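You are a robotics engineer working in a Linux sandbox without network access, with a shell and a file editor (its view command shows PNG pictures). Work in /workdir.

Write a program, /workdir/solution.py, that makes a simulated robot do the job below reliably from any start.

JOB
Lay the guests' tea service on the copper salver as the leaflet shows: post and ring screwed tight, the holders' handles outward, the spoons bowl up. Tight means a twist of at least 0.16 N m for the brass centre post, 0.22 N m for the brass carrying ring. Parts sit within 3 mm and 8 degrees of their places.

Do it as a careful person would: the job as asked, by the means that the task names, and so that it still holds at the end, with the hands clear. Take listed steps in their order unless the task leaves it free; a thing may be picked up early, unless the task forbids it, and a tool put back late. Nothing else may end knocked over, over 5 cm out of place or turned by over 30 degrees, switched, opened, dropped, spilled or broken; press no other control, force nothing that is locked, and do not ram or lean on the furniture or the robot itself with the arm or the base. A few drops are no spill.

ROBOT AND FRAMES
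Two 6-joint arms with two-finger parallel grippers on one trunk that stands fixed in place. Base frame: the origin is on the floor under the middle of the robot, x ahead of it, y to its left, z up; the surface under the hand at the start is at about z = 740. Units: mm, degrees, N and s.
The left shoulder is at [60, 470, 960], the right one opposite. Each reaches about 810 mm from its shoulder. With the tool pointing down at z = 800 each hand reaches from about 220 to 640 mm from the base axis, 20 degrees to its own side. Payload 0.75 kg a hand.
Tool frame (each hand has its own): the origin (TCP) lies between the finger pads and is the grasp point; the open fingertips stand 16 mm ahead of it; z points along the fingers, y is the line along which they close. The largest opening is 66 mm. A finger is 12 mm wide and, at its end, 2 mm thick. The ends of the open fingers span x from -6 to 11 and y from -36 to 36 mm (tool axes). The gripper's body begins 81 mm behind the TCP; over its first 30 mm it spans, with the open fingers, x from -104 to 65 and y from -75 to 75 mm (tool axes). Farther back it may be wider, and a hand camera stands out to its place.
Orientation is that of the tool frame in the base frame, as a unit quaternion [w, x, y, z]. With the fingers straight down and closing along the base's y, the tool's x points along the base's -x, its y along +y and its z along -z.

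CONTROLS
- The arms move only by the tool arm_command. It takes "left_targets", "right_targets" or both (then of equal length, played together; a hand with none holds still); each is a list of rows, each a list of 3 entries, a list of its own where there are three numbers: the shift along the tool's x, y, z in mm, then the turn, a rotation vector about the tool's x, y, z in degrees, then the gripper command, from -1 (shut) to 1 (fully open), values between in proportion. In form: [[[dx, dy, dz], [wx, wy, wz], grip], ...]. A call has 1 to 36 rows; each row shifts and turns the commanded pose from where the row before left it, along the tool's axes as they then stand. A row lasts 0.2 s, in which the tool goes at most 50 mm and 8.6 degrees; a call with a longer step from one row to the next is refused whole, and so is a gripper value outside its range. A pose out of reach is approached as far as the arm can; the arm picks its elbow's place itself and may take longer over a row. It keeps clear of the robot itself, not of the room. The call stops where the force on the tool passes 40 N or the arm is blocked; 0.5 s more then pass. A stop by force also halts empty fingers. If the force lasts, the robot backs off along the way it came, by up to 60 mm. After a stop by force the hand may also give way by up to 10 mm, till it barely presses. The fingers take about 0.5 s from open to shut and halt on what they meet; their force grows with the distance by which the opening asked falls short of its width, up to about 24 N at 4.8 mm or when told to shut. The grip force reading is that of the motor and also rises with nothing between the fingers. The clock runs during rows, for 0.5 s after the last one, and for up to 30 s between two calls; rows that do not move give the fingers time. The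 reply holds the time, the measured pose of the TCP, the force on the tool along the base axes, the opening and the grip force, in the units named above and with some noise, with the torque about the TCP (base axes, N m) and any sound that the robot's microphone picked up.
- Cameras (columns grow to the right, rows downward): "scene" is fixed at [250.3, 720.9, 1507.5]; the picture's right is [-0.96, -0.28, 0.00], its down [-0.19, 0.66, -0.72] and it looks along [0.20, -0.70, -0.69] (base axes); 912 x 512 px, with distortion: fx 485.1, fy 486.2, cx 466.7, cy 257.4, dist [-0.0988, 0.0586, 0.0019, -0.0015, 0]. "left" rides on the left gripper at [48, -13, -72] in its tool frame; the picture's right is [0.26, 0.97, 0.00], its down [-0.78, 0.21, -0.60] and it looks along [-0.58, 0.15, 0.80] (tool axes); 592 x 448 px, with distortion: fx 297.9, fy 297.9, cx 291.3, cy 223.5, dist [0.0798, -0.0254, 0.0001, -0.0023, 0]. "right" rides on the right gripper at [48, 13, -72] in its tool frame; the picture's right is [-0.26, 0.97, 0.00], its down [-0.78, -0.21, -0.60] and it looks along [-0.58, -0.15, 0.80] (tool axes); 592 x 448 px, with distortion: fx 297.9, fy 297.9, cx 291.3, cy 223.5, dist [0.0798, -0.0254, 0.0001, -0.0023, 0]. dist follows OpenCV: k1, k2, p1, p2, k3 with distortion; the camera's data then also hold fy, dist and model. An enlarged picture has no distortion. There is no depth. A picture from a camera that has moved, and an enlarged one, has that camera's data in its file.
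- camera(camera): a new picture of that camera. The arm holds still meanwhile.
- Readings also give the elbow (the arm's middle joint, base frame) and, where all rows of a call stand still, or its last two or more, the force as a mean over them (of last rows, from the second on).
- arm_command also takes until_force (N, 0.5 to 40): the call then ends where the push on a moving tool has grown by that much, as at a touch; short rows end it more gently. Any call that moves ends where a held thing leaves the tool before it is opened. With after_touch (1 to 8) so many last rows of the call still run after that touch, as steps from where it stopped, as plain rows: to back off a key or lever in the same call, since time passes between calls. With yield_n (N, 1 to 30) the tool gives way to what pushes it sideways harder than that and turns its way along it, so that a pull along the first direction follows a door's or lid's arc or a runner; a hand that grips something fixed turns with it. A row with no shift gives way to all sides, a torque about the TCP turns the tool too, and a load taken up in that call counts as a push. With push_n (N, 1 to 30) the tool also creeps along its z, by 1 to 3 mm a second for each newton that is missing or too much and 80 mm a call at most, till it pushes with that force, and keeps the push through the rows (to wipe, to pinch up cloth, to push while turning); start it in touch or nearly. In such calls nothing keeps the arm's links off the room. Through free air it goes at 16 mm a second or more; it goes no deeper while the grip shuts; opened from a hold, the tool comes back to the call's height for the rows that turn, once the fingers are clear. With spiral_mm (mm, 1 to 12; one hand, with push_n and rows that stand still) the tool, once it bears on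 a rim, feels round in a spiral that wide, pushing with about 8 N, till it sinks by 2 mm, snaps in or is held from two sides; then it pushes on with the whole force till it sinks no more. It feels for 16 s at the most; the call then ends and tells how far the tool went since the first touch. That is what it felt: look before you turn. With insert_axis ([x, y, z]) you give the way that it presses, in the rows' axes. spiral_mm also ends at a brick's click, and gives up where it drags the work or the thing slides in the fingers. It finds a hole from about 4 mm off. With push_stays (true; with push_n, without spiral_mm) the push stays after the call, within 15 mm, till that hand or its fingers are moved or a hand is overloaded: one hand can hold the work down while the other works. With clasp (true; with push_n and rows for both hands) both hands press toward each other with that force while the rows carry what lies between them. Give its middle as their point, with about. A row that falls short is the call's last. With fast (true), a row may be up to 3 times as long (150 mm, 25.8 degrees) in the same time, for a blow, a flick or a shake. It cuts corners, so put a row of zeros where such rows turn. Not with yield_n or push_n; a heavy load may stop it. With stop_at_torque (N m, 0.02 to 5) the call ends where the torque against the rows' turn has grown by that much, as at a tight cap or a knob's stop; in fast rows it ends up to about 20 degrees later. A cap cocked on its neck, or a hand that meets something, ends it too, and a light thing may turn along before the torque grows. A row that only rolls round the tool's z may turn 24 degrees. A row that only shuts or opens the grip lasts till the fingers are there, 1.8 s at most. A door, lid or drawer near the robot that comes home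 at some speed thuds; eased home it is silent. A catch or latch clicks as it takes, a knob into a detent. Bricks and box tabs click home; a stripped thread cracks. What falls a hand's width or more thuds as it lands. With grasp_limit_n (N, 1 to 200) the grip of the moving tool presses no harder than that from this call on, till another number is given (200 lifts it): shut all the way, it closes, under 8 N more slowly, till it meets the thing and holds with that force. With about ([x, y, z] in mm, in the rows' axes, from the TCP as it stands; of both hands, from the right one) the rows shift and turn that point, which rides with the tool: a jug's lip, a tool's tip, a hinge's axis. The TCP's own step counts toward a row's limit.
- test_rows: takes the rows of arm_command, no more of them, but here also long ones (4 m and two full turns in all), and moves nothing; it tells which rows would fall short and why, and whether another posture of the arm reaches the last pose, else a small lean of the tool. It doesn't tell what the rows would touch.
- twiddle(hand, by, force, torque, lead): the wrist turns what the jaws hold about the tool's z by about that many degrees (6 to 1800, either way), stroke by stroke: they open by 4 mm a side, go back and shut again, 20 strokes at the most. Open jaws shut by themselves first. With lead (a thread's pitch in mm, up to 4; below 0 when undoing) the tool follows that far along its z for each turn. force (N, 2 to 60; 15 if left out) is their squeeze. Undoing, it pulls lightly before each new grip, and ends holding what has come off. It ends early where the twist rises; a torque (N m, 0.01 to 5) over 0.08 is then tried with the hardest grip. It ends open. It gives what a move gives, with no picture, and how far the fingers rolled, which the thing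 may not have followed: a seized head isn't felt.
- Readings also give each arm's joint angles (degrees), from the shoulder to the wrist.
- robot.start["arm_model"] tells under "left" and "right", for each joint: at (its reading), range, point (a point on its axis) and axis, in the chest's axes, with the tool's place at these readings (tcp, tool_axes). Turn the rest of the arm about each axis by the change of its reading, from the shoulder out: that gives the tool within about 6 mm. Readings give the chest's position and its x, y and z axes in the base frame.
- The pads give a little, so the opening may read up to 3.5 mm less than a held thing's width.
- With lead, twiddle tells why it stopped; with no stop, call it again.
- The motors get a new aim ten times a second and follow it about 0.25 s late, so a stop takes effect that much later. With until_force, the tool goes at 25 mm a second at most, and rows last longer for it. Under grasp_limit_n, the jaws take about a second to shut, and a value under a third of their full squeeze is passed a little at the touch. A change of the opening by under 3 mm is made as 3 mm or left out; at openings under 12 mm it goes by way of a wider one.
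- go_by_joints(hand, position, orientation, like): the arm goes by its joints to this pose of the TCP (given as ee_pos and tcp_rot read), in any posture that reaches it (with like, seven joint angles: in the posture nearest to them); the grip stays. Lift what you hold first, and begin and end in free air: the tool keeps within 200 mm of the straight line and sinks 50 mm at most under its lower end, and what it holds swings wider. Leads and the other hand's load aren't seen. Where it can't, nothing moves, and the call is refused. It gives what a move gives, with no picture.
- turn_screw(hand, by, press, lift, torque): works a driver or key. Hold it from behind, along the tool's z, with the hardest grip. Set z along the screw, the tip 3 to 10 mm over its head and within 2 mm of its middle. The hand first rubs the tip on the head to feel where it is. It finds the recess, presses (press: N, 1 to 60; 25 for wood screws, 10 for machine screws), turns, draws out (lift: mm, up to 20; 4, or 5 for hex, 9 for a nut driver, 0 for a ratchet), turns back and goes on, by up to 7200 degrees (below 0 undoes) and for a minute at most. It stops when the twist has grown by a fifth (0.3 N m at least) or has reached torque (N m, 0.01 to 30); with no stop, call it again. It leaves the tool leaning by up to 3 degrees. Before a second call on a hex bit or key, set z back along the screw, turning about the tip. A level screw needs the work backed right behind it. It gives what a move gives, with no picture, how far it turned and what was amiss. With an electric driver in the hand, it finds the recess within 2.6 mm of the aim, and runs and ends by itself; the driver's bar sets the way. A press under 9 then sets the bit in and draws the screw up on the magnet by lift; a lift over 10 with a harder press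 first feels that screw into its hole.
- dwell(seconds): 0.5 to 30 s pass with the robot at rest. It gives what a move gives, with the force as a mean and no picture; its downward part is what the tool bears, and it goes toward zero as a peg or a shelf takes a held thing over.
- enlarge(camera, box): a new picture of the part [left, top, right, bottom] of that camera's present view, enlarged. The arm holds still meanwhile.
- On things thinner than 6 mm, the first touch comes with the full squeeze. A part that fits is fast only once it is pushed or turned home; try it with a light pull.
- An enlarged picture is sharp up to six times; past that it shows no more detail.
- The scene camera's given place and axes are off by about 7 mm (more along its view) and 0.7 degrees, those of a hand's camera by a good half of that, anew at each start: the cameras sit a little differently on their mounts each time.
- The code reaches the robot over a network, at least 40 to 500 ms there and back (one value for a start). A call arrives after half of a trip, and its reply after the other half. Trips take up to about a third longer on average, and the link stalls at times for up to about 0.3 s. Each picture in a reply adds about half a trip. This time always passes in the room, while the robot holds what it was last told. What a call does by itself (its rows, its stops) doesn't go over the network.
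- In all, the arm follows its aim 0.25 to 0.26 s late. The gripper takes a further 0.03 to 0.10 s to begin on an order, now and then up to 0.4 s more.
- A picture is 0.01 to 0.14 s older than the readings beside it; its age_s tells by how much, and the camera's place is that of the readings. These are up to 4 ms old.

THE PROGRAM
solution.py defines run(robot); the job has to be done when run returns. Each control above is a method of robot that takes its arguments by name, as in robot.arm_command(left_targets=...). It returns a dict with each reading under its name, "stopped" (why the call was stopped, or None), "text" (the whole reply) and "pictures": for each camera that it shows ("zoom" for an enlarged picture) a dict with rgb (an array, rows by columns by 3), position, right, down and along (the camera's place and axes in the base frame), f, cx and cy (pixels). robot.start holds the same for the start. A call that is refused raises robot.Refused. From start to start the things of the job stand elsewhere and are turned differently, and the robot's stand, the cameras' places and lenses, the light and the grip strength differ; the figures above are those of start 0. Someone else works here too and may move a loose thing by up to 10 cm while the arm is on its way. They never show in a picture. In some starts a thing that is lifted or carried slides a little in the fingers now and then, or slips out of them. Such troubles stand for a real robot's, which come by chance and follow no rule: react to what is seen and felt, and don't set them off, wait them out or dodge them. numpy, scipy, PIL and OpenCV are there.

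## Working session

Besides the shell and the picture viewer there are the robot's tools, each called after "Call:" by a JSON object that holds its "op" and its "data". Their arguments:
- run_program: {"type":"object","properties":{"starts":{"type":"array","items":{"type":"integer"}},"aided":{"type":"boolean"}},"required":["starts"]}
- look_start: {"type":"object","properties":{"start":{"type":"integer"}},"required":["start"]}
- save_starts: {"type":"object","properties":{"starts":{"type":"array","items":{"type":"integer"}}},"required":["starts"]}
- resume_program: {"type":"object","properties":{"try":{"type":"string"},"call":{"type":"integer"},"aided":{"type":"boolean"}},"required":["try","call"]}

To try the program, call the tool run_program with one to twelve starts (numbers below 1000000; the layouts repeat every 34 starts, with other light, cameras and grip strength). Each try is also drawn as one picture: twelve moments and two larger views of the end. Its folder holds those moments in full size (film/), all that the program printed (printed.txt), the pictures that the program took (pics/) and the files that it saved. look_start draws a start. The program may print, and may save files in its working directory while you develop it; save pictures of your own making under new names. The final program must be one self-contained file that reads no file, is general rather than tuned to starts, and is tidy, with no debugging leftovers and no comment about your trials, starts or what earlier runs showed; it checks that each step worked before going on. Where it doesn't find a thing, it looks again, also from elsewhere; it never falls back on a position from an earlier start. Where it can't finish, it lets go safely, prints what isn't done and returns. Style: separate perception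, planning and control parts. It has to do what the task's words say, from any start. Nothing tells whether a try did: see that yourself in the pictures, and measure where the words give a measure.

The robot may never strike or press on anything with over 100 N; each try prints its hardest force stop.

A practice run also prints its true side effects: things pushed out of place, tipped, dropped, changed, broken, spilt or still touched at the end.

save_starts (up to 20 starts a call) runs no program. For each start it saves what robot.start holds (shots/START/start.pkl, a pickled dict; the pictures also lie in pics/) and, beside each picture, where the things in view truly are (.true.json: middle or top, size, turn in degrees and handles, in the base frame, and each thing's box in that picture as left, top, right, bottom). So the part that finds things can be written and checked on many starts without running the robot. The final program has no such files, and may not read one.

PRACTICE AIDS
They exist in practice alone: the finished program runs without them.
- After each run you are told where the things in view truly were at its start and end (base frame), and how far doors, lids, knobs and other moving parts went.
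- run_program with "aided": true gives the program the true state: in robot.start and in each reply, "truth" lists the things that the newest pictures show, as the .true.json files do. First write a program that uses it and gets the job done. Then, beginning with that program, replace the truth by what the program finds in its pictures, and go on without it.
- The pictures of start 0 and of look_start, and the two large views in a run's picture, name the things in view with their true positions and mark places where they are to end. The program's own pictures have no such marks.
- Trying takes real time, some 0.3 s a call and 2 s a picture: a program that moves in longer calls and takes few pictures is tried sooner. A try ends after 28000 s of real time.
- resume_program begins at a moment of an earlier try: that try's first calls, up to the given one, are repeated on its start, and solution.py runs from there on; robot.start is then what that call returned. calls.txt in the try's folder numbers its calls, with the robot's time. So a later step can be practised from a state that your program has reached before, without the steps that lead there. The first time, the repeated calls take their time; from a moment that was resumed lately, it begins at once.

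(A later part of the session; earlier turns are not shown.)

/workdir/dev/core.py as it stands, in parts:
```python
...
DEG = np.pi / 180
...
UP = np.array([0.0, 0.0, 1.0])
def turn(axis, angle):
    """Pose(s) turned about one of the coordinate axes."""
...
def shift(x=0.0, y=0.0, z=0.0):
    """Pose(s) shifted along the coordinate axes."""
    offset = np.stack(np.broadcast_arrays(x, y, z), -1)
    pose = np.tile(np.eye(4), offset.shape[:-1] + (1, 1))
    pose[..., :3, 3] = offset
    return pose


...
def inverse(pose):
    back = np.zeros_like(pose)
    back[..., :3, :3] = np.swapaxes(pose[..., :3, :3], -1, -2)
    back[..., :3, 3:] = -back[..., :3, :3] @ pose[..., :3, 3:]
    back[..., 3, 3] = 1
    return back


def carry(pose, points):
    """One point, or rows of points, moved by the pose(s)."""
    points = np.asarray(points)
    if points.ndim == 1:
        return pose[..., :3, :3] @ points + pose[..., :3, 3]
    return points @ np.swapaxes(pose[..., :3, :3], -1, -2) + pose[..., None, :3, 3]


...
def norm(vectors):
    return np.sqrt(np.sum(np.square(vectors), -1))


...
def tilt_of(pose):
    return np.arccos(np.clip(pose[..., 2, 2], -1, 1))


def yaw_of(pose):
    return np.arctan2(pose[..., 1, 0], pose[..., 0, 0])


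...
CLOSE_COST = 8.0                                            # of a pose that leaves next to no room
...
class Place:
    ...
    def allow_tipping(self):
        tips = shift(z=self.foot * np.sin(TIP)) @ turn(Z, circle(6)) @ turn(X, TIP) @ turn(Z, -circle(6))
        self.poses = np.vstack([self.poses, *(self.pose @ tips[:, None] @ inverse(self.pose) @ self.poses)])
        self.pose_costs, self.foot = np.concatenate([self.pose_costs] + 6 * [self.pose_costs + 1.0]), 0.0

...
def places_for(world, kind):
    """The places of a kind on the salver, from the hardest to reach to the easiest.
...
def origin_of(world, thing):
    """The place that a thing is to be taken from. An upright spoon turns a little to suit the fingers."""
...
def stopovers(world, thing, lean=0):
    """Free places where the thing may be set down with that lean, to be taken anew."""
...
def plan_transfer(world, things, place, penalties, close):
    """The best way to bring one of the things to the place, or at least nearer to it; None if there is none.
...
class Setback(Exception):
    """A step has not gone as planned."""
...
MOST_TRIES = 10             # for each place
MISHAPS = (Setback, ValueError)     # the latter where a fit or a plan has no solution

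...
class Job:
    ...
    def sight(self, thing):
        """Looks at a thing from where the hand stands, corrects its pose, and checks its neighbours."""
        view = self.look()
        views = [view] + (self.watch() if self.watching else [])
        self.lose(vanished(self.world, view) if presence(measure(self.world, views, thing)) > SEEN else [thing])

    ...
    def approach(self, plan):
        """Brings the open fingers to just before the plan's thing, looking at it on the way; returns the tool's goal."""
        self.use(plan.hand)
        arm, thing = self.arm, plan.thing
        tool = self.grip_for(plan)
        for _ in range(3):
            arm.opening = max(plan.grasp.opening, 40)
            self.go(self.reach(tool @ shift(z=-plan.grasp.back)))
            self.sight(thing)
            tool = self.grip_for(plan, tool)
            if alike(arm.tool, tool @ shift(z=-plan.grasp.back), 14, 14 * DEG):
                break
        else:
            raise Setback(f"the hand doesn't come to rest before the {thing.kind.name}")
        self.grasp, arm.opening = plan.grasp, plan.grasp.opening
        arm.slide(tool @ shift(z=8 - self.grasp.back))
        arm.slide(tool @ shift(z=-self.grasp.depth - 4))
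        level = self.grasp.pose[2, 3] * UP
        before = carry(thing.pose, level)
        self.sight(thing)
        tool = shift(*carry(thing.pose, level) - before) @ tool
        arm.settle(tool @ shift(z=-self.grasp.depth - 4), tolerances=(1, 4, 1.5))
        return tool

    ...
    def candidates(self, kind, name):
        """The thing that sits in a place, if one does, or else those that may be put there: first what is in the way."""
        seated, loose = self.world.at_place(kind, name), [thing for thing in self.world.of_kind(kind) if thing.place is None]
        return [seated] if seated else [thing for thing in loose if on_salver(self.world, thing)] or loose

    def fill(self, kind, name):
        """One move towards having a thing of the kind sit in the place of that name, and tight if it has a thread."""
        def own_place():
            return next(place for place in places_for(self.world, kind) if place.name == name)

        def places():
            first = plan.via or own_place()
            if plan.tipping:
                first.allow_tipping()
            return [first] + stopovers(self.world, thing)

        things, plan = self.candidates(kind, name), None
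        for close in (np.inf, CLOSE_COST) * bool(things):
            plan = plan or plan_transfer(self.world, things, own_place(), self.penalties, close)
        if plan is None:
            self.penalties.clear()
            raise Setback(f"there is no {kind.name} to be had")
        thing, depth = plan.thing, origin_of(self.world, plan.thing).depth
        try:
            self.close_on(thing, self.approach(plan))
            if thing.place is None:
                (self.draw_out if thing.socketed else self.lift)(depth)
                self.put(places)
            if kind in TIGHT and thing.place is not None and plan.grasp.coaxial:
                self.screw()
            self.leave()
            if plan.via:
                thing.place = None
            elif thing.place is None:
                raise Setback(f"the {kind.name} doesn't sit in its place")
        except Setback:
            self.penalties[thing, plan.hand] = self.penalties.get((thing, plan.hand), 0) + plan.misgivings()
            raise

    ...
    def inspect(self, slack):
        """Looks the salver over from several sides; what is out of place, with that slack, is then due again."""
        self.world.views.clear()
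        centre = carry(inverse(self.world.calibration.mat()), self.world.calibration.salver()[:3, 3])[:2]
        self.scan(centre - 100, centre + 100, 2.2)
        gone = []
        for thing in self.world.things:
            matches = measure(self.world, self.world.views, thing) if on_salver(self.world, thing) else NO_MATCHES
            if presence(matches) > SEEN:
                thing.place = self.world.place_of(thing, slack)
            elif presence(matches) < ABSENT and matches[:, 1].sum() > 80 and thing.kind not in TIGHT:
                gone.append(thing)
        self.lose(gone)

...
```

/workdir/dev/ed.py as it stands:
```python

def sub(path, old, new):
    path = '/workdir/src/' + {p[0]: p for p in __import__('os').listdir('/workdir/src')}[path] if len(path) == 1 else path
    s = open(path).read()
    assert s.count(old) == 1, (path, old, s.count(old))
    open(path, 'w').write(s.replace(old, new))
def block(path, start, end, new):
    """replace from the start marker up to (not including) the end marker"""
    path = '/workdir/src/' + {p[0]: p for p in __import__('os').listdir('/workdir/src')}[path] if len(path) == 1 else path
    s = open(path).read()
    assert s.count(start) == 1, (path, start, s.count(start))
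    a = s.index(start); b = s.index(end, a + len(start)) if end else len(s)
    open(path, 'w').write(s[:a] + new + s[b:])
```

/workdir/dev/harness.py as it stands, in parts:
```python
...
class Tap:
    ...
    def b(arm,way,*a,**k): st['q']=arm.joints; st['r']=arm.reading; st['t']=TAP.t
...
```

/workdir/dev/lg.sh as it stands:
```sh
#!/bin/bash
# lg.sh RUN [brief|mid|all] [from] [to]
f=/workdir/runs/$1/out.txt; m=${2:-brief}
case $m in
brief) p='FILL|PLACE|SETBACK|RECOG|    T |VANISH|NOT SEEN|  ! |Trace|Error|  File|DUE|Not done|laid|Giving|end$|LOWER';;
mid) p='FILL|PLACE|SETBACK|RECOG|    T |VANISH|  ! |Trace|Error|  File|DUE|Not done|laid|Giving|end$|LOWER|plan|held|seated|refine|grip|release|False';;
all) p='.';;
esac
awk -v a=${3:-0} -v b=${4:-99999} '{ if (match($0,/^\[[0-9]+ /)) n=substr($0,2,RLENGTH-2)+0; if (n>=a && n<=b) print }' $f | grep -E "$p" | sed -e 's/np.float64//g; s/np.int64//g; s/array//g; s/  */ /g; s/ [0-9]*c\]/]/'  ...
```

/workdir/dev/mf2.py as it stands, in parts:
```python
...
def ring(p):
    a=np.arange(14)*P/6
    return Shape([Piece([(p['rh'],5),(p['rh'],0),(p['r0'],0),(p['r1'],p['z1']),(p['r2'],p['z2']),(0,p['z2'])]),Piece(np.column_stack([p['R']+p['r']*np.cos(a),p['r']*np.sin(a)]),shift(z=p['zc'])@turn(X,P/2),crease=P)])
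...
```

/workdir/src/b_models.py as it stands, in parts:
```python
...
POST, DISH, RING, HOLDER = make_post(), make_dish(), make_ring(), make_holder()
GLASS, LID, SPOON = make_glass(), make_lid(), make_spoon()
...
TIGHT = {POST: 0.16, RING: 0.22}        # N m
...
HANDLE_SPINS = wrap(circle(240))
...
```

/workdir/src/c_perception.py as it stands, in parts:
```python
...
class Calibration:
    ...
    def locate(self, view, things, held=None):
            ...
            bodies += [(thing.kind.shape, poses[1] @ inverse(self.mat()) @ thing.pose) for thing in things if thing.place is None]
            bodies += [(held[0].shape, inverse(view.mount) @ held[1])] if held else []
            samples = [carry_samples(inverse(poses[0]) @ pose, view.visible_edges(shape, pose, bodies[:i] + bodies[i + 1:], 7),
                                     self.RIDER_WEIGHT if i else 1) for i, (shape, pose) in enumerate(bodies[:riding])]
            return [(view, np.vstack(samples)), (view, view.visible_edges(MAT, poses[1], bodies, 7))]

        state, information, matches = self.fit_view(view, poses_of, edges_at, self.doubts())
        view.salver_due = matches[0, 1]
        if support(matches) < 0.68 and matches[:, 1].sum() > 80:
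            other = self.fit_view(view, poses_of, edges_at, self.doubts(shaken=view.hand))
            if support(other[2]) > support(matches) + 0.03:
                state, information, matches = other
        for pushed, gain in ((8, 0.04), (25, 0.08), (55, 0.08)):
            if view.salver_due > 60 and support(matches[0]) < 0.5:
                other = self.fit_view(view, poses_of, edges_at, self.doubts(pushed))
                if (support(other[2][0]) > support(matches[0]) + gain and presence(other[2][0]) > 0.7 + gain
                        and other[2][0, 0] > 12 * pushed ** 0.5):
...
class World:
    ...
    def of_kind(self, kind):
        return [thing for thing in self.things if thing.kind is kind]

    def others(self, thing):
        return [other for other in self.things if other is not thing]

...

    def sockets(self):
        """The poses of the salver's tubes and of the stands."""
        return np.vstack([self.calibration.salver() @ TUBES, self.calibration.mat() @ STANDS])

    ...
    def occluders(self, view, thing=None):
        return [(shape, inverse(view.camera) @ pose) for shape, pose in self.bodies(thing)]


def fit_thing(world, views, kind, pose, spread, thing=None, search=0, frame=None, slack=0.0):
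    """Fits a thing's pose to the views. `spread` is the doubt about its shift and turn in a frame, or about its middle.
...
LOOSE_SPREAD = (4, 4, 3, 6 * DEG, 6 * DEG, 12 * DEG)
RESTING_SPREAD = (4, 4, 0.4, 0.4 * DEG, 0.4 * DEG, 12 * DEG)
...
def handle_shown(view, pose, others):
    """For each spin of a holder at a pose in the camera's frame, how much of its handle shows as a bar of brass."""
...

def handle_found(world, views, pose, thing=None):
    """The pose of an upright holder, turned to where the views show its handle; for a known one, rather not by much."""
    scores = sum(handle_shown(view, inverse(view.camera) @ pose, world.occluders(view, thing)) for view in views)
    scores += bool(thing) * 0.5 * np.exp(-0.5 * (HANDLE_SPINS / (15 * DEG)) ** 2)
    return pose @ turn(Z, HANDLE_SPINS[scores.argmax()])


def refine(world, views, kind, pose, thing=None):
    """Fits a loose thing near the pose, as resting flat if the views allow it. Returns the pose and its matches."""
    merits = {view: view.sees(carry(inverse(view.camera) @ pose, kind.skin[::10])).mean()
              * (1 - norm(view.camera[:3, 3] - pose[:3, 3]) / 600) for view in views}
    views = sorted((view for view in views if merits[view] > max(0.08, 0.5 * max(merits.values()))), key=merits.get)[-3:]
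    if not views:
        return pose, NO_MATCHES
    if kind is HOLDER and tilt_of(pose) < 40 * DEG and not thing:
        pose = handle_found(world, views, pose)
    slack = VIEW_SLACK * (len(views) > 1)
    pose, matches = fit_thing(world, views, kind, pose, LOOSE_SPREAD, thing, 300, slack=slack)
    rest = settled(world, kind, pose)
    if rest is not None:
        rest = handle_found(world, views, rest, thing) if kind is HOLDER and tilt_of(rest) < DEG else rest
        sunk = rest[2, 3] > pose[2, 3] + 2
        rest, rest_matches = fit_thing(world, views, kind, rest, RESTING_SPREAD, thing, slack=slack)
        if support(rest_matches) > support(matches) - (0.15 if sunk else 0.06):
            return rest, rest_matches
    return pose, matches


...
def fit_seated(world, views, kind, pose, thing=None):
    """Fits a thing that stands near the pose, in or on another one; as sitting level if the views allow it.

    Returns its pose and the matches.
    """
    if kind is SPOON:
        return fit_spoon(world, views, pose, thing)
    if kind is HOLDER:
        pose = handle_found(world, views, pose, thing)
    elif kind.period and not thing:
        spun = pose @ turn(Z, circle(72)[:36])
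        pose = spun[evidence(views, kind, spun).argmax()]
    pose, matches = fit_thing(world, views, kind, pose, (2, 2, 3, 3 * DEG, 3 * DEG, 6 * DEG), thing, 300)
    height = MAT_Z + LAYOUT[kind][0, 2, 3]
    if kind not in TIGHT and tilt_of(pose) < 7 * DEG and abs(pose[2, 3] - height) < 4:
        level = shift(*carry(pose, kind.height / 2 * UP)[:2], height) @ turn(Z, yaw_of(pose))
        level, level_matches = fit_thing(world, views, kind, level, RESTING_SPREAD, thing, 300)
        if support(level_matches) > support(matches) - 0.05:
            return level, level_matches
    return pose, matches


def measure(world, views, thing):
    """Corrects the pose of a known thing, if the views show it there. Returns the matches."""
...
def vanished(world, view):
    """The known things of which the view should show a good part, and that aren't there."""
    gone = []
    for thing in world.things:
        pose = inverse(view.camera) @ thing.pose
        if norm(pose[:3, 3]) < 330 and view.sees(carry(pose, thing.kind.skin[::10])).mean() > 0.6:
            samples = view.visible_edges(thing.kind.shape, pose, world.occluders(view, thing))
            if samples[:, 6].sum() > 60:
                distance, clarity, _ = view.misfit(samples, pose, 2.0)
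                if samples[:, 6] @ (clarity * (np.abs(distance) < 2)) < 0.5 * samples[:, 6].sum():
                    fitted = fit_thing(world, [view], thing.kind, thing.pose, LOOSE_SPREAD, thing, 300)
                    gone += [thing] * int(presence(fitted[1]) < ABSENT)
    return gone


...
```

```bash
cd /workdir/dev; cat > _e.py <<'EOF'
from ed import *
block('c', 'def handle_found(', 'def refine(', '''def fit_oriented(world, views, kind, pose, spread, thing, search=0, slack=0.0):
    """As fit_thing, but an upright holder is turned to where the views show its handle; a known one rather not by much."""
    if kind is not HOLDER or tilt_of(pose) > 40 * DEG:
        return fit_thing(world, views, kind, pose, spread, thing, search, slack=slack)
    pose = fit_thing(world, views, kind, pose, (*spread[:5], 0.3 * DEG), thing, search, slack=slack)[0]
    scores = sum(handle_shown(view, inverse(view.camera) @ pose, world.occluders(view, thing)) for view in views)
    scores += bool(thing) * 0.5 * np.exp(-0.5 * (HANDLE_SPINS / (15 * DEG)) ** 2)
    return fit_thing(world, views, kind, pose @ turn(Z, HANDLE_SPINS[scores.argmax()]), (*spread[:5], 2 * DEG), thing, slack=slack)


''')
sub('c', '''    if kind is HOLDER and tilt_of(pose) < 40 * DEG and not thing:
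        pose = handle_found(world, views, pose)
''', '')
sub('c', "    pose, matches = fit_thing(world, views, kind, pose, LOOSE_SPREAD, thing, 300, slack=slack)", "    pose, matches = fit_oriented(world, views, kind, pose, LOOSE_SPREAD, thing, 300, slack)")
sub('c', '''        rest = handle_found(world, views, rest, thing) if kind is HOLDER and tilt_of(rest) < DEG else rest
''', '')
sub('c', "rest, rest_matches = fit_thing(world, views, kind, rest, RESTING_SPREAD, thing, slack=slack)", "rest, rest_matches = fit_oriented(world, views, kind, rest, RESTING_SPREAD, thing, slack=slack)")
sub('c', '''    if kind is HOLDER:
        pose = handle_found(world, views, pose, thing)
    elif kind.period and not thing:
''', '''    if kind.period == np.pi and not thing:
''')
sub('c', "    pose, matches = fit_thing(world, views, kind, pose, (2, 2, 3, 3 * DEG, 3 * DEG, 6 * DEG), thing, 300)", "    pose, matches = fit_oriented(world, views, kind, pose, (2, 2, 3, 3 * DEG, 3 * DEG, 6 * DEG), thing, 300)")
sub('c', "level, level_matches = fit_thing(world, views, kind, level, RESTING_SPREAD, thing, 300)", "level, level_matches = fit_oriented(world, views, kind, level, RESTING_SPREAD, thing, 300)")
sub('c', '''    def sockets(self):
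''', '''    def movable(self):
        """The things that aren't screwed down, or clamped by the ring."""
        clamped = any(ring.tight for ring in self.of_kind(RING))
        return [thing for thing in self.things if not (thing.tight or clamped and thing.kind is DISH)]

    def cover_of(self, thing):
        """The topmost glass or lid that is stacked on a thing, or None."""
        above = [other for other in self.others(thing) if other.kind in (GLASS, LID)
                 and norm(other.pose[:2, 3] - thing.pose[:2, 3]) < 12 and other.pose[2, 3] > thing.pose[2, 3] + 5]
        return max(above, key=lambda other: other.pose[2, 3], default=None)

    def sockets(self):
''')
sub('c', '''    gone = []
    for thing in world.things:
        pose = inverse(view.camera) @ thing.pose''', '''    gone = []
    for thing in world.movable():
        pose = inverse(view.camera) @ thing.pose''')
sub('f', '''        for thing in self.world.things:
            matches = measure(self.world, self.world.views, thing) if''', '''        for thing in self.world.movable():
            matches = measure(self.world, self.world.views, thing) if''')
sub('f', " and matches[:, 1].sum() > 80 and thing.kind not in TIGHT:", " and matches[:, 1].sum() > 80:")
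sub('f', '''        level = self.grasp.pose[2, 3] * UP
        before = carry(thing.pose, level)
        self.sight(thing)
        tool = shift(*carry(thing.pose, level) - before) @ tool
''', '''        level, before = self.grasp.pose[2, 3] * UP, thing.pose
        self.sight(thing)
        if thing.kind is HOLDER and abs(yaw_of(inverse(before) @ thing.pose)) > 10 * DEG:
            raise Setback("the holder's handle isn't where it was")
        tool = shift(*carry(thing.pose, level) - carry(before, level)) @ tool
''')
sub('f', '''        """One move towards having a thing of the kind sit in the place of that name, and tight if it has a thread."""
        def own_place():
            return next(place for place in places_for(self.world, kind) if place.name == name)

        def places():
            first = plan.via or own_place()
            if plan.tipping:
                first.allow_tipping()
            return [first] + stopovers(self.world, thing)

        things, plan = self.candidates(kind, name), None
        for close in (np.inf, CLOSE_COST) * bool(things):
            plan = plan or plan_transfer(self.world, things, own_place(), self.penalties, close)
        if plan is None:
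            self.penalties.clear()
            raise Setback(f"there is no {kind.name} to be had")
        thing, depth = plan.thing, origin_of(self.world, plan.thing).depth
''', '''        """One move towards having a thing of the kind sit in the place of that name, and tight if it has a thread.

        What is stacked on the thing is first set aside.
        """
        things = self.candidates(kind, name)
        cover = next(filter(None, map(self.world.cover_of, things)), None)
        if cover:
            cover.place = None
            self.transfer([cover], lambda: stopovers(self.world, cover)[0])
        elif things:
            self.transfer(things, lambda: next(place for place in places_for(self.world, kind) if place.name == name))
        else:
            raise Setback(f"no {kind.name} is to be seen")

    def transfer(self, things, goal):
        """Takes one of the things to the place that `goal` gives, or else to a stopover on the way there."""
        def places():
            first = plan.via or goal()
            if plan.tipping:
                first.allow_tipping()
            return [first] + stopovers(self.world, thing)

        kind, plan = things[0].kind, None
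        for close in (np.inf, CLOSE_COST):
            plan = plan or plan_transfer(self.world, things, goal(), self.penalties, close)
        if plan is None:
            self.penalties.clear()
            raise Setback(f"there is no way to move the {kind.name}")
        thing, depth = plan.thing, origin_of(self.world, plan.thing).depth
''')
sub('f', "            elif thing.place is None:\n                raise Setback(f\"the {kind.name} doesn't sit", "            elif thing.place is None and goal().name is not None:\n                raise Setback(f\"the {kind.name} doesn't sit")
sub('f', "MISHAPS = (Setback, ValueError)     # the latter where a fit or a plan has no solution", "MISHAPS = (Setback, ValueError, IndexError)     # the latter two where a fit or a plan has no solution")
EOF
python3 _e.py; cd ..; python3 build.py; grep -n "period" src/b_models.py | head; grep -n "return Kind" -A2 src/b_models.py | cut -c1-170 | head -40; W=170 dev/lg.sh 036_start56 mid 562 625 | cut -c1-170
```

```text
216:    """A kind of part. `rests` are its leans when it lies loose, and `period` the turn that maps it onto itself.
221:    def __init__(self, name, count, pieces, sites, rests, period=0.0, lines=(), bulk=None, mass=0.08, rights_from=0):
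222:        self.name, self.count, self.sites, self.rests, self.period, self.mass = name, count, sites, rests, period, mass
268:    return Kind("holder", 4, [Piece(body + [(26.4, 42), (25.5, 40.7), (25.5, 13), (0, 13)])] + handle,
269-                [Site((0, 0, 31), 56, circle(24)), Site((0, 0, 36), 56, circle(24), 6, 0.4)] + walls, (0, 90, 180), 2 * np.pi,
270-                bulk=[Piece(body + [(25.4, 42)])] + handle)
--
276:    return Kind("glass", 4, [Piece(body, solid=False, clarity=0.35, crease=np.pi), band],
277-                [Site((0, 0, 82), 57, depth=12, swivel=1.5), Site((0, 0, 50), 41.5, depth=9, hold=0.7, swivel=0.2)],
278-                (0, 86, 180), bulk=[Piece(body + [(27, 86)])])
--
285:    return Kind("lid", 4, [Piece(profile, crease=33 * DEG)], sites, (0, 131), rights_from=50)
286-
287-
--
291:    return Kind("post", 1, [Piece(profile)], [Site((0, 0, 73), 27.6, aside=0)], (0, 90), mass=0.24)
292-
293-
--
301:    return Kind("ring", 1, [Piece([(4, 2), (5.2, 0), (10.55, 0), (8.7, 12), (5, 16), (0, 16)]), hoop], sites, (0, 99), np.pi)
302-
303-
--
306:    return Kind("dish", 1, [Piece(outside + [(36.7, 22), (33, 7.8), (25.7, 1.2)] + tube, crease=38 * DEG)],
307-                [Site((0, 0, 27), 18, depth=8)], (0, 158))
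308-
--
324:    return Kind("spoon", 4, [bowl], sites, (0, 90), np.pi, lines, bulk, 0.02)
325-
326-
[562 928s] seated post [447.6 168.4 764.2] t4.2 y-30 moved [0.9 0.9 1.4] sup 0.61 pre 0.93 [72. 42. 75. 74. 96.]
[562 928s] PLACE post 0 off [-2.3 -2.2 0. ] tilt 4.2 yaw -30
[562 928s] seated dish [446.9 167.3 844.2] t0.2 y1 moved [ 0.2 -0.1 0.3] sup 0.7 pre 1.26 [370. 306. 334. 51. 151.]
[562 928s] PLACE dish 0 off [ 0.4 -0.3 0.2] tilt 0.2 yaw 2
[562 928s] seated ring [447.2 167.5 878.4] t0.7 y-152 moved [-0.1 0. -0.3] sup 0.69 pre 1.12 [192. 167. 186. 0. 11.]
[562 928s] PLACE ring 0 off [ 0.2 -0. 0.4] tilt 0.7 yaw -151
[562 928s] seated holder [526.8 167.7 756.1] t0.2 y-1 moved [0.1 0.6 0.5] sup 0.58 pre 1.1 [180. 216. 309. 32. 284.]
[562 928s] PLACE holder 0 off [0.1 0.6 0.1] tilt 0.2 yaw -1
[562 928s] seated holder [446.1 88. 756. ] t0.2 y-90 moved [1.7 1.2 0.5] sup 0.65 pre 1.15 [ 0. 133. 111. 241. 110.]
[562 928s] PLACE holder 3 off [-0.5 0. -0. ] tilt 0.2 yaw 0
[562 928s] seated holder [447.1 247.2 756.1] t0.1 y88 moved [-0.3 1.1 0.6] sup 0.63 pre 1.14 [286. 24. 218. 139. 226.]
[562 928s] PLACE holder 1 off [-0.3 0. 0.1] tilt 0.1 yaw -2
[562 928s] seated holder [367. 167.6 756.2] t0.3 y180 moved [-0. 0.1 1.1] sup 0.61 pre 1.11 [108. 242. 11. 299. 0.]
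[562 928s] PLACE holder 2 off [-0.5 0.5 0.2] tilt 0.3 yaw 0
[562 928s] FILL glass 0
[562 928s] plan ('glass', '[406.5 485.3 752.1] t0.2 y-0', 'left', (0.0), None)
[562 928s] grip ((12), 'w', (57.), ([408.91, 486.7 , 838.11]), ([ 0., 0., -1.]))
[564 940s] refine glass [406.3 485. 751.9] t0.2 y1 moved [-0.1 -0.4 -0.2] sup 0.67 pre 1.16 [208.]
[564 940s] grip ((12), 'w', (57.), ([408.66, 486.41, 837.91]), ([ 0., 0., -1.]))
[567 943s] refine glass [406.1 485. 751.9] t0.2 y2 moved [-0.1 -0. -0.1] sup 0.67 pre 1.18 [228.]
[569 948s] grip 0 gap 53.6 27.9
[571 949s] held glass change [ 0.1 0.1 -0.3 0.4 -0.2 0.1] foot [ 3.9 -0.4 86. ] dfoot [-0.3 -0.6 -0.2] [404.8 486. 763. ] t0.5 y120 sup 0.63 pre 1.03 [259.] gap 53.6
[571 949s] release (0, '[526.5 167.5 769. ] t0.0 y105', ([-0., 0., -1.]))
[575 957s] held glass change [-0. 0.1 -0.1 0.3 0.2 0.3] foot [ 4.3 -0.7 85.9] dfoot [ 0.3 -0.3 -0.1] [525.7 167.5 805.2] t0.5 y104 sup 0.66 pre 1.06 [259.] gap 53.6
[575 957s] release (0, '[526.5 167.4 769. ] t0.0 y105', ([-0. , 0.01, -1. ]))
[581 966s] LOWER short -0.9
[583 969s] grip 66.0 gap 65.5 0.0
[585 971s] grip 66.0 gap 65.5 0.0
[586 971s] seated glass [522.3 168.9 768.2] t2.5 y104 moved [-3.3 1.3 -0. ] sup 0.65 pre 1.14 [204.]
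[586 971s] PLACE glass None off [-2.6 1.7 -0.9] tilt 2.5 yaw 105
[586 971s] SETBACK the glass doesn't sit in its place
[586 971s] FILL glass 0
[586 971s] plan ('glass', '[522.3 168.9 768.2] t2.5 y104', 'left', (1.4), None)
[586 971s] grip ((13), 'w', (57.), ([522.63, 167.94, 853.93]), ([ 0.04, 0.01, -1. ]))
[590 983s] refine glass [524.7 170.6 767.8] t1.8 y105 moved [ 2.4 1.7 -0.4] sup 0.64 pre 1.15 [201.]
[590 983s] grip ((13), 'w', (57.), ([522.31, 168.11, 853.48]), ([ 0.08, 0.03, -1. ]))
[593 987s] refine glass [524.6 170.5 767.6] t1.7 y105 moved [-0.1 -0.1 -0.2] sup 0.64 pre 1.17 [220.]
[595 993s] grip 0 gap 51.5 28.3
[597 996s] grip 66.0 gap 65.9 0.0
[597 996s] SETBACK the fingers didn't close on the glass
[599 999s] grip 66.0 gap 65.9 0.1
[599 999s] FILL glass 0
[599 999s] plan ('glass', '[524.9 169.6 767.8] t1.7 y-90', 'left', (2.3), None)
[599 999s] grip ((39), 'w', (41.5), ([529.14, 174.42, 820.08]), ([-0.39, -0.64, -0.66]))
[604 1012s] refine glass [527.1 172.2 767.6] t3.4 y-90 moved [ 2.1 2.6 -0.1] sup 0.66 pre 1.09 [151.]
[604 1012s] grip ((39), 'w', (41.5), ([530.33, 175.46, 820.13]), ([-0.38, -0.63, -0.68]))
[607 1017s] refine glass [526.1 168.6 767.4] t0.8 y-89 moved [-0.9 -3.6 -0.2] sup 0.69 pre 1.08 [222.]
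[611 1025s] grip 0 gap 43.1 28.4
[614 1028s] held glass change [ 0. -0. 0.4 0. 0.8 0. ] foot [-34.8 -0.1 40.3] dfoot [ 0.6 -0. 0.9] [523.9 171.2 800.4] t2.6 y150 sup 0.52 pre 0.85 [214.] gap 42.9
[614 1028s] release (0, '[526.6 167. 769. ] t0.0 y149', ([-0.39, -0.65, -0.65]))
[616 1032s] held glass change [-0. -0.3 0.2 1. 2.3 0.6] foot [-33.2 -1.6 41.9] dfoot [ 1.6 -1.4 1.5] [525.8 165. 802.6] t2.4 y150 sup 0.61 pre 0.97 [208.] gap 42.9
[616 1032s] release (0, '[526.6 166.9 769. ] t0.0 y149', ([-0.39, -0.62, -0.68]))
[620 1039s] LOWER short -1.3
[622 1041s] grip 57.5 gap 57.0 0.0
[624 1044s] grip 57.5 gap 57.0 0.0
[625 1044s] seated glass [528.2 167.2 768.4] t0.2 y153 moved [0.2 0.8 0. ] sup 0.65 pre 1.07 [163.]
[625 1044s] PLACE glass 0 off [ 1.8 0.5 -0.6] tilt 0.2 yaw 153
[625 1044s] FILL glass 3
[625 1044s] plan ('glass', '[492.4 485.4 752. ] t0.2 y0', 'left', (0.0), None)
[625 1044s] grip ((12), 'w', (57.), ([489.98, 483.11, 837.97]), ([ 0., 0., -1.]))
```

```bash
cd /workdir; for s in 52 54 55 57; do echo == $s; W=150 dev/lg.sh 036_start$s brief | grep -E "PLACE (glass|lid|holder)" | tail -12 | awk '{printf "%s%s %s %s %s %s | ", $4,$5,$7,$8,$9,$10} END {print ""}'; done; ls runs/036_start52 | grep -v look_ | grep -v state_ | head -20; W=150 dev/lg.sh 036_start52 brief | grep -E "PLACE (glass|lid)" | head -12
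```

```text
== 52
holder0 [-0.8 -0. 0.7] tilt | holder3 [-0.5 -0.5 0.3] tilt | holder1 [ 0.8 -0.1 0.1] | holder2 [-0.4 0.7 0.2] tilt | glass0 [-1.6 0.1 -0.4] tilt | glass3 [ 0.2 0.1 -1.4] | glass1 [-0. 0.9 0.3] tilt | glass2 [-0.5 0.9 -0.1] tilt | lid0 [-2.6 1. -0.8] tilt | lid3 [-0.7 -0.7 -0.8] tilt | lid1 [-0.4 1.7 -0.9] tilt | lid2 [ 0.4 0.7 -1.1] | 
== 54
holderNone [-0.2 -0.8 0.4] tilt | holder3 [-0.5 0.3 0.3] tilt | holder2 [-0.8 0.3 0.4] tilt | holder1 [-0.8 -0.1 0.8] tilt | glass0 [ 0.2 -0.5 0.2] | glass3 [0.1 0.1 0.2] tilt | glass2 [-0.7 0.3 -0.4] tilt | glass1 [-0.6 0. -0.2] tilt | lid0 [ 0.3 -0.1 -0.9] | lid3 [-0.3 -0.2 -1. ] | lid2 [-1.2 -0.7 -0.6] tilt | lid1 [-1.1 0.1 -0.3] tilt | 
== 55
holder3 [-0.1 1.2 0.2] tilt | holder1 [ 0.7 -0.5 0.3] | holder2 [-0.1 -0.3 0.3] tilt | holder0 [-0.2 0.2 0.1] tilt | glass0 [-0.5 0.1 -0.3] tilt | glass3 [ 0.2 1.6 -0.5] | glass1 [ 0.3 0.6 -0.2] | glass2 [-0.4 -0.1 -0.1] tilt | lid0 [-0.8 0.6 -1. ] | lid3 [-0.6 2.2 -0.7] tilt | lid1 [ 0.2 0.5 -0.9] | lid2 [-0.7 -0.8 -1. ] | 
== 57
holder0 [-0.4 0.5 0.3] tilt | holder3 [-0.3 0.3 0.2] tilt | holder2 [-0. -0.9 0.1] tilt | holder1 [ 0.3 -0.3 0.1] | glass0 [-0.4 0.6 -0.4] tilt | glass2 [ 0.5 -1.2 -0.2] | glass1 [-1.1 -2.3 0.5] tilt | lid0 [-0.2 0.8 -1. ] | lid3 [ 0.2 -0.6 -0.5] | lid2 [ 0.2 -0.9 -1.3] | lid1 [-0.9 -0.9 -0.9] tilt | glass3 [ 0.6 0. -0.2] | 
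calls.txt
film
film.png
out.txt
pics
printed.txt
solution.py
[636 1097s] PLACE glass 0 off [-0.3 -1.5 -0.4] tilt 0.0 yaw -94
[666 1148s] PLACE glass 3 off [ 0.2 -0.5 -0.5] tilt 0.2 yaw 120
[690 1189s] PLACE glass 1 off [-0.6 0.2 -0.1] tilt 0.1 yaw 106
[714 1233s] PLACE glass 2 off [ 0.7 0.4 -0.5] tilt 0.2 yaw -101
[752 1297s] PLACE lid 0 off [-2. -0.3 -0.8] tilt 0.1 yaw -15
[787 1350s] PLACE lid 3 off [ 0.6 -1.5 0.1] tilt 0.5 yaw -135
[825 1423s] PLACE lid 1 off [-0.5 1.7 -1.3] tilt 0.3 yaw 31
[863 1486s] PLACE lid 2 off [ 0.5 0.8 -0.4] tilt 0.4 yaw -30
[1080 1940s] PLACE glass 0 off [-1.6 0.1 -0.4] tilt 0.2 yaw -95
[1080 1940s] PLACE glass 3 off [ 0.2 0.1 -1.4] tilt 0.8 yaw 121
[1080 1940s] PLACE glass 1 off [-0. 0.9 0.3] tilt 0.3 yaw 104
[1080 1940s] PLACE glass 2 off [-0.5 0.9 -0.1] tilt 0.2 yaw -101
```

```bash
cd /workdir/dev; cat > t78.py <<'EOF'
import re,glob,sys,numpy as np
np.set_printoptions(suppress=True,precision=1,linewidth=200)
R={}
for d in sorted(sum((glob.glob(f'/workdir/runs/{a}_*') for a in sys.argv[1:]),[])):
    t=open(d+'/out.txt').read(); i=t.rfind('FILL spoon')
    if i<0: continue
    j=t.find('FILL inspect',i)
    for kind in ('holder','glass','lid'):
        for k in range(4):
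            pat=rf'PLACE {kind} {k} off \[([^\]]*)\]'
            a=re.findall(pat,t[:j]); b=re.findall(pat,t[j:])
            if a and b: R.setdefault(kind,[]).append((d[-2:],k,np.array(a[-1].split(),float)[:2],np.array(b[-1].split(),float)[:2]))
for kind,x in R.items():
    a=np.array([r[2] for r in x]); b=np.array([r[3] for r in x]); k=np.array([r[1] for r in x])
    print(kind,'placed',np.sort(np.linalg.norm(a,axis=1))[-10:],'final',np.sort(np.linalg.norm(b,axis=1))[-10:],'rms',np.sqrt((b**2).sum(1).mean()).round(2),'diff rms',np.sqrt(((a-b)**2).sum(1).mean()).round(2))
    for s in range(4): print('   seat',s,'mean final',b[k==s].mean(0),'sd',b[k==s].std(0))
    for r in x:
        if np.linalg.norm(r[3])>1.9: print('     ',r)
EOF
python3 t78.py 034 036; sed -n 1,217p ../src/e_control.py
```

```text
holder placed [0.9 0.9 0.9 0.9 0.9 0.9 0.9 1.  1.1 1.3] final [0.8 0.8 0.9 0.9 0.9 0.9 0.9 1.  1.1 1.2] rms 0.69 diff rms 0.83
   seat 0 mean final [-0.5 -0.1] sd [0.3 0.4]
   seat 1 mean final [ 0.1 -0. ] sd [0.5 0.4]
   seat 2 mean final [-0.3 -0.2] sd [0.4 0.5]
   seat 3 mean final [-0.1  0.2] sd [0.4 0.5]
glass placed [1.1 1.2 1.2 1.3 1.4 1.5 1.5 1.6 1.7 1.9] final [1.2 1.2 1.3 1.3 1.3 1.4 1.6 1.6 2.  2.5] rms 0.99 diff rms 1.07
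   seat 0 mean final [-0.1 -0.1] sd [0.9 0.5]
   seat 1 mean final [-0.  -0.1] sd [0.6 0.9]
   seat 2 mean final [-0.2  0. ] sd [0.7 0.7]
   seat 3 mean final [0.3 0.3] sd [0.4 0.6]
      ('56', 0, array([1.8, 0.5]), array([2. , 0.4]))
      ('57', 1, array([ 0.8, -0.1]), array([-1.1, -2.3]))
lid placed [1.6 1.6 1.7 1.7 1.7 1.8 1.8 1.9 2.  2.3] final [1.5 1.5 1.5 1.7 1.7 1.8 1.9 2.1 2.3 2.8] rms 1.21 diff rms 0.65
   seat 0 mean final [-0.   0.2] sd [1.1 0.7]
   seat 1 mean final [-0.4  0.1] sd [0.5 0.7]
   seat 2 mean final [-0.2 -0.2] sd [0.9 0.8]
   seat 3 mean final [-0.2  0.3] sd [0.5 1.1]
      ('50', 3, array([-1. ,  2.1]), array([-0.7,  2. ]))
      ('52', 0, array([-2. , -0.3]), array([-2.6,  1. ]))
      ('55', 3, array([-0.3,  1.7]), array([-0.6,  2.2]))


# ======================================================================================================================
# Control
# ======================================================================================================================

ROW_TIME, MOST_ROWS = 0.2, 36
ROW_SHIFT, ROW_TURN, ROW_ROLL = 47.0, 8.3 * DEG, 23 * DEG       # the most that is asked of one row
BRISK, STEADY, SLOW = 190.0, 70.0, 22.0     # speeds of the tool in mm/s; a turn counts by the arc at TURN_RADIUS
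TURN_RADIUS = 300.0
TCP = np.zeros(3)
LIGHT_GRIP, FULL_GRIP = 6.0, 200.0          # limits to the fingers' force, in N


class Setback(Exception):
    """A step has not gone as planned."""


def strides(hand, way):
    """How far the tool shifts between each two postures of a way, and how far it or any joint turns."""
    tools = tool_pose(hand, way)
    steps = to_step(inverse(tools[:-1]) @ tools[1:])
    return norm(steps[:, :3]), np.maximum(norm(steps[:, 3:]), np.abs(np.diff(way, axis=0)).max(1))


class Arm:
    """One arm, whose soft joints sag under their load and come to rest anywhere in a band about their aim.

    The aim therefore leads each joint by the edge of that band in its direction of travel. `reading` and `aim` are in
    the motors' terms, `joints` and `tool` in those of the room. `mass` is that of what the hand holds.
    """

    SAG = np.array([0, 0.15, 0.118, 0.65, 0.3, 0]) * DEG            # for each N m of load
    PLAY = np.array([0.15, 0.17, 0.33, 0.15, 0.18, 0.17]) * DEG     # half the band without a load
    DRAG = np.array([0, 0.085, 0, 0, 0, 0]) * DEG                   # what each N m of load adds to that
    STIR = 0.025 * DEG          # the least change of a joint that is asked for
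    JERK = 0.35 * DEG           # the wrist's joints can't make smaller steps than this

    def __init__(self, robot, hand, calibration):
        self.robot, self.hand, self.calibration = robot, hand, calibration
        self.signs = np.where([True, False, False, True, False, True], -SIDE[hand], 1)
        self.aim, self.command, self.trim = None, None, np.eye(4)
        self.opening, self.grip, self.mass = FULL_OPENING, FULL_GRIP, 0.0
        self.note(robot.start)

    def note(self, reply):
        """Takes the readings of a reply. The joint angles are coarse, so the tool's pose is used to refine them."""
        self.readings = {key[len(self.hand) + 1:]: value for key, value in reply.items() if key.startswith(self.hand)}
        self.gap, self.stopped = self.readings["finger_gap"], reply["stopped"]
        coarse = np.array(self.readings["joint angles"])[[0, 1, 3, 4, 5, 6]] * DEG * self.signs
        tool = tool_pose(self.hand, coarse)
        spin = Rotation.from_quat(np.roll(self.readings["tcp_rot"], -1)) * Rotation.from_matrix(tool[:3, :3]).inv()
        weights = 1 / np.r_[np.full(3, 0.12), np.full(3, 0.06 * DEG), np.full(6, 0.03 * DEG)]
        rates = np.vstack([jacobian(self.hand, coarse, tool[:3, 3]), np.eye(6)]) * weights[:, None]
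        errors = np.r_[self.readings["ee_pos"] - tool[:3, 3], spin.as_rotvec(), np.zeros(6)] * weights
        self.reading = coarse + np.linalg.lstsq(rates, errors, rcond=None)[0]

    @property
    def empty(self):
        """Whether the fingers have shut on nothing."""
        return self.gap < 0.5

    @property
    def joints(self):
        return self.reading + self.calibration.joint_errors(self.hand, self.reading)

    @property
    def tool(self):
        return self.trim @ tool_pose(self.hand, self.joints)

    def call(self, control, **arguments):
        try:
            return getattr(self.robot, control)(**arguments)
        except self.robot.Refused as refusal:
            self.aim = None
            raise Setback(f"the {self.hand} arm refused: {refusal}") from refusal

    def picture(self):
        picture = self.call("enlarge", camera=self.hand, box=[0, 0, 592, 448])["pictures"]["zoom"]
        return View(self.hand, picture, self.reading, self.gap)

    def agree_with(self, view):
        """Takes the view's word for where the tool is, as long as the arm stays near."""
        self.trim = view.tool @ inverse(tool_pose(self.hand, self.joints))

    def anchor(self):
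        """Makes the aim known again, by an absolute move to where the arm stands."""
        aim = self.aim_for(self.reading)
        pose = tool_pose(self.hand, aim)
        self.note(self.call("go_by_joints", hand=self.hand, position=pose[:3, 3].tolist(), like=self.readings["joint angles"],
                            orientation=np.roll(Rotation.from_matrix(pose[:3, :3]).as_quat(), 1).tolist()))
        self.aim, self.command = aim, pose

    def send(self, aims):
        """Commands the joint angles, in a row or more each. The robot takes rounded rows, so each makes up for the last."""
        if self.aim is None:
            self.anchor()
        aims = np.vstack([self.aim, aims])
        shifts, turns = strides(self.hand, aims)
        counts = np.maximum(shifts / ROW_SHIFT, turns / np.where(np.diff(aims, axis=0)[:, :5].any(1), ROW_TURN, ROW_ROLL))
        aims = np.vstack([np.linspace(one, other, int(count) + 2)[1:] for one, other, count in zip(aims, aims[1:], counts)])
        for first in range(0, len(aims), MOST_ROWS):
            part, rows = aims[first:first + MOST_ROWS], []
            for pose in tool_pose(self.hand, part):
                step = to_step(inverse(self.command) @ pose)
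                rows.append([step[:3].round(1).tolist(), (step[3:] / DEG).round(2).tolist(),
                             float(2 * self.opening / FULL_OPENING - 1)])
                self.command = self.command @ to_pose(np.r_[rows[-1][0], np.multiply(rows[-1][1], DEG)])
            self.note(self.call("arm_command", grasp_limit_n=self.grip, **{f"{self.hand}_targets": rows}))
            self.aim = None if self.stopped else part[-1]
            if self.stopped:
                raise Setback(f"the {self.hand} arm was stopped: {self.stopped}")

    def aim_for(self, reading, lead=0.0):
        """The aim at which the joints stand at the reading: in the middle of their bands, or so many half bands on."""
        torques = weight_torques(self.hand, reading)
        return reading - self.SAG * torques + lead * (self.PLAY + self.DRAG * np.abs(torques))

    def follow(self, way, speed, pressing=False, urge=1.0):
        """Moves along a way of joint angles, easing in and out; `urge` scales the lead of the aims.

        Unless it is pressing on something, the arm ends with its aims in the middle of their bands, where the joints
        don't creep.
        """
        way = np.vstack([self.joints, way])
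        shifts, turns = strides(self.hand, way)
        lifting = np.interp(effort(self.hand, way[1:], self.mass), [EASY_EFFORT, MOST_EFFORT], [BRISK, 0.5 * SLOW])
        lifts = -np.diff(way[:, 1]) * lever_of(self.hand, way[1:])
        travel = np.r_[0, np.cumsum(np.max([shifts, TURN_RADIUS * turns, lifts * np.where(lifting < speed, speed / lifting, 0)], 0))]
        ramp = 3 if travel[-1] > 4 * speed * ROW_TIME else 1
        count = int(travel[-1] / (speed * ROW_TIME)) + ramp
        pace = np.minimum(np.minimum(np.arange(count), np.arange(count)[::-1]) + 1, ramp)
        way = np.column_stack([np.interp(travel[-1] * np.cumsum(pace) / pace.sum(), travel, joint) for joint in way.T])
        reached, headings, aims = self.reading, np.zeros(6), []
        for goal in way - self.calibration.joint_errors(self.hand, way - self.joints + self.reading):
            moving = np.abs(goal - reached) > self.STIR
            headings, reached = np.where(moving, np.sign(goal - reached), headings), np.where(moving, goal, reached)
            aims.append(self.aim_for(reached, urge * headings))
        self.send(aims if pressing else aims + [aims[-1], self.aim_for(reached)])

    def way_along(self, tools, point=TCP, stiffness=JERK):
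        """Joint angles that take a point of the tool along with the poses.

        A joint of the wrist that would move less than `stiffness` stays, and the arm makes up for it.
        """
        tools = inverse(self.trim) @ tools
        way = np.unwrap(np.vstack([self.joints, joints_for(self.hand, within_reach(self.hand, tools, point)[0])]), axis=0)[1:]
        if not np.isfinite(way).all():
            raise Setback(f"the {self.hand} arm can't reach")
        still = 3 + np.flatnonzero(np.abs(way - self.joints).max(0)[3:] < stiffness)
        way[:, still] = self.joints[still]
        for joints, goal in zip(way, carry(tools, point)):
            for _ in range(2):
                at = carry(tool_pose(self.hand, joints), point)
                joints[:3] += np.linalg.solve(jacobian(self.hand, joints, at)[:3, :3], goal - at)
        return way

    def slide(self, tool, speed=STEADY, point=TCP, stiffness=JERK, pressing=False):
        """Moves straight to a pose of the tool."""
        count = int(norm(tool[:3, 3] - self.tool[:3, 3]) / 4) + 3
        self.follow(self.way_along(between(self.tool, tool, count)[1:], point, stiffness), speed, pressing)

    def shortfall(self, tool, point, outward_tolerance):
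        """The changes of waist, shoulder and elbow that bring a point of the tool to its place, and what each is worth.

        Their worths are the shifts sideways, in height and outward; the elbow stays if its own is within the tolerance.
        """
        change = (self.way_along(tool[None], point, np.inf)[0] - self.joints)[:3]
        waist, shoulder, elbow = jacobian(self.hand, self.joints, carry(self.tool, point))[:3, :3].T
        levers = norm(np.array([waist, shoulder, elbow - shoulder * elbow[2] / shoulder[2]]))
        if abs(change[2]) * levers[2] < outward_tolerance:
            change[1:] = change[1] + change[2] * elbow[2] / shoulder[2], 0
        return change, np.abs(change) * levers

    def settle(self, tool, point=TCP, tolerances=(0.7, 1.2, 0.7)):
        """Brings a point of the tool to its place, to within the tolerances sideways, in height and outward.

        For the last bit the shoulder moves on its own, as it shakes the other joints loose.
        """
        urge, asked = np.ones(6), np.zeros(6)
        for _ in range(8):
            change, worths = self.shortfall(tool, point, tolerances[2])
            due = worths > tolerances
            if not due.any():
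                return
            half_band = self.aim_for(self.reading, 1) - self.aim_for(self.reading)
            urge[:3] += np.clip(0.5 * change * np.sign(asked[:3]) / half_band[:3], -0.2, 0.2)
            asked[:3] = change * ([0, 1, 0] if due[1] and abs(change[2]) < 0.6 * DEG else due)
            self.follow(self.joints + asked, SLOW, urge=urge)

    def dip(self, tool, point, beyond):
        """Lowers a point of the tool onto its place, and `beyond` it, by the shoulder alone, which is the truest way."""
        self.settle(tool, point, (0.35, np.inf, 0.4))
        goal = self.joints
        goal[1] += self.shortfall(tool, point, np.inf)[0][1] + beyond / lever_of(self.hand, goal)
        self.follow(goal, SLOW, pressing=True)

    def twist(self, posture, angle, force):
        """Rolls the hand on, while the arm keeps a posture and presses down with about that force. Returns the torque."""
        aim = self.aim_for(posture, np.eye(6)[1])
        aim[1] += self.SAG[1] * force * lever_of(self.hand, posture) / 1000
        aim[5] = self.aim[5] + angle
        self.send([aim])
        return self.readings["torque"][2]

    def roll(self, angle):
        """Rolls the free hand about its own axis."""
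        self.send(self.aim_for(self.reading) + np.outer([0, angle], np.eye(6)[5]))

    def relax(self):
        """Stops pressing on whatever the hand touches."""
        self.send([self.aim_for(self.reading)])

    def set_opening(self, opening, mass=0.0, grip=FULL_GRIP):
        """Opens or shuts the fingers; `mass` is that of what they then hold."""
        self.opening, self.grip, self.mass = opening, grip, mass
        self.send([self.aim_for(self.reading) if self.aim is None else self.aim])
```

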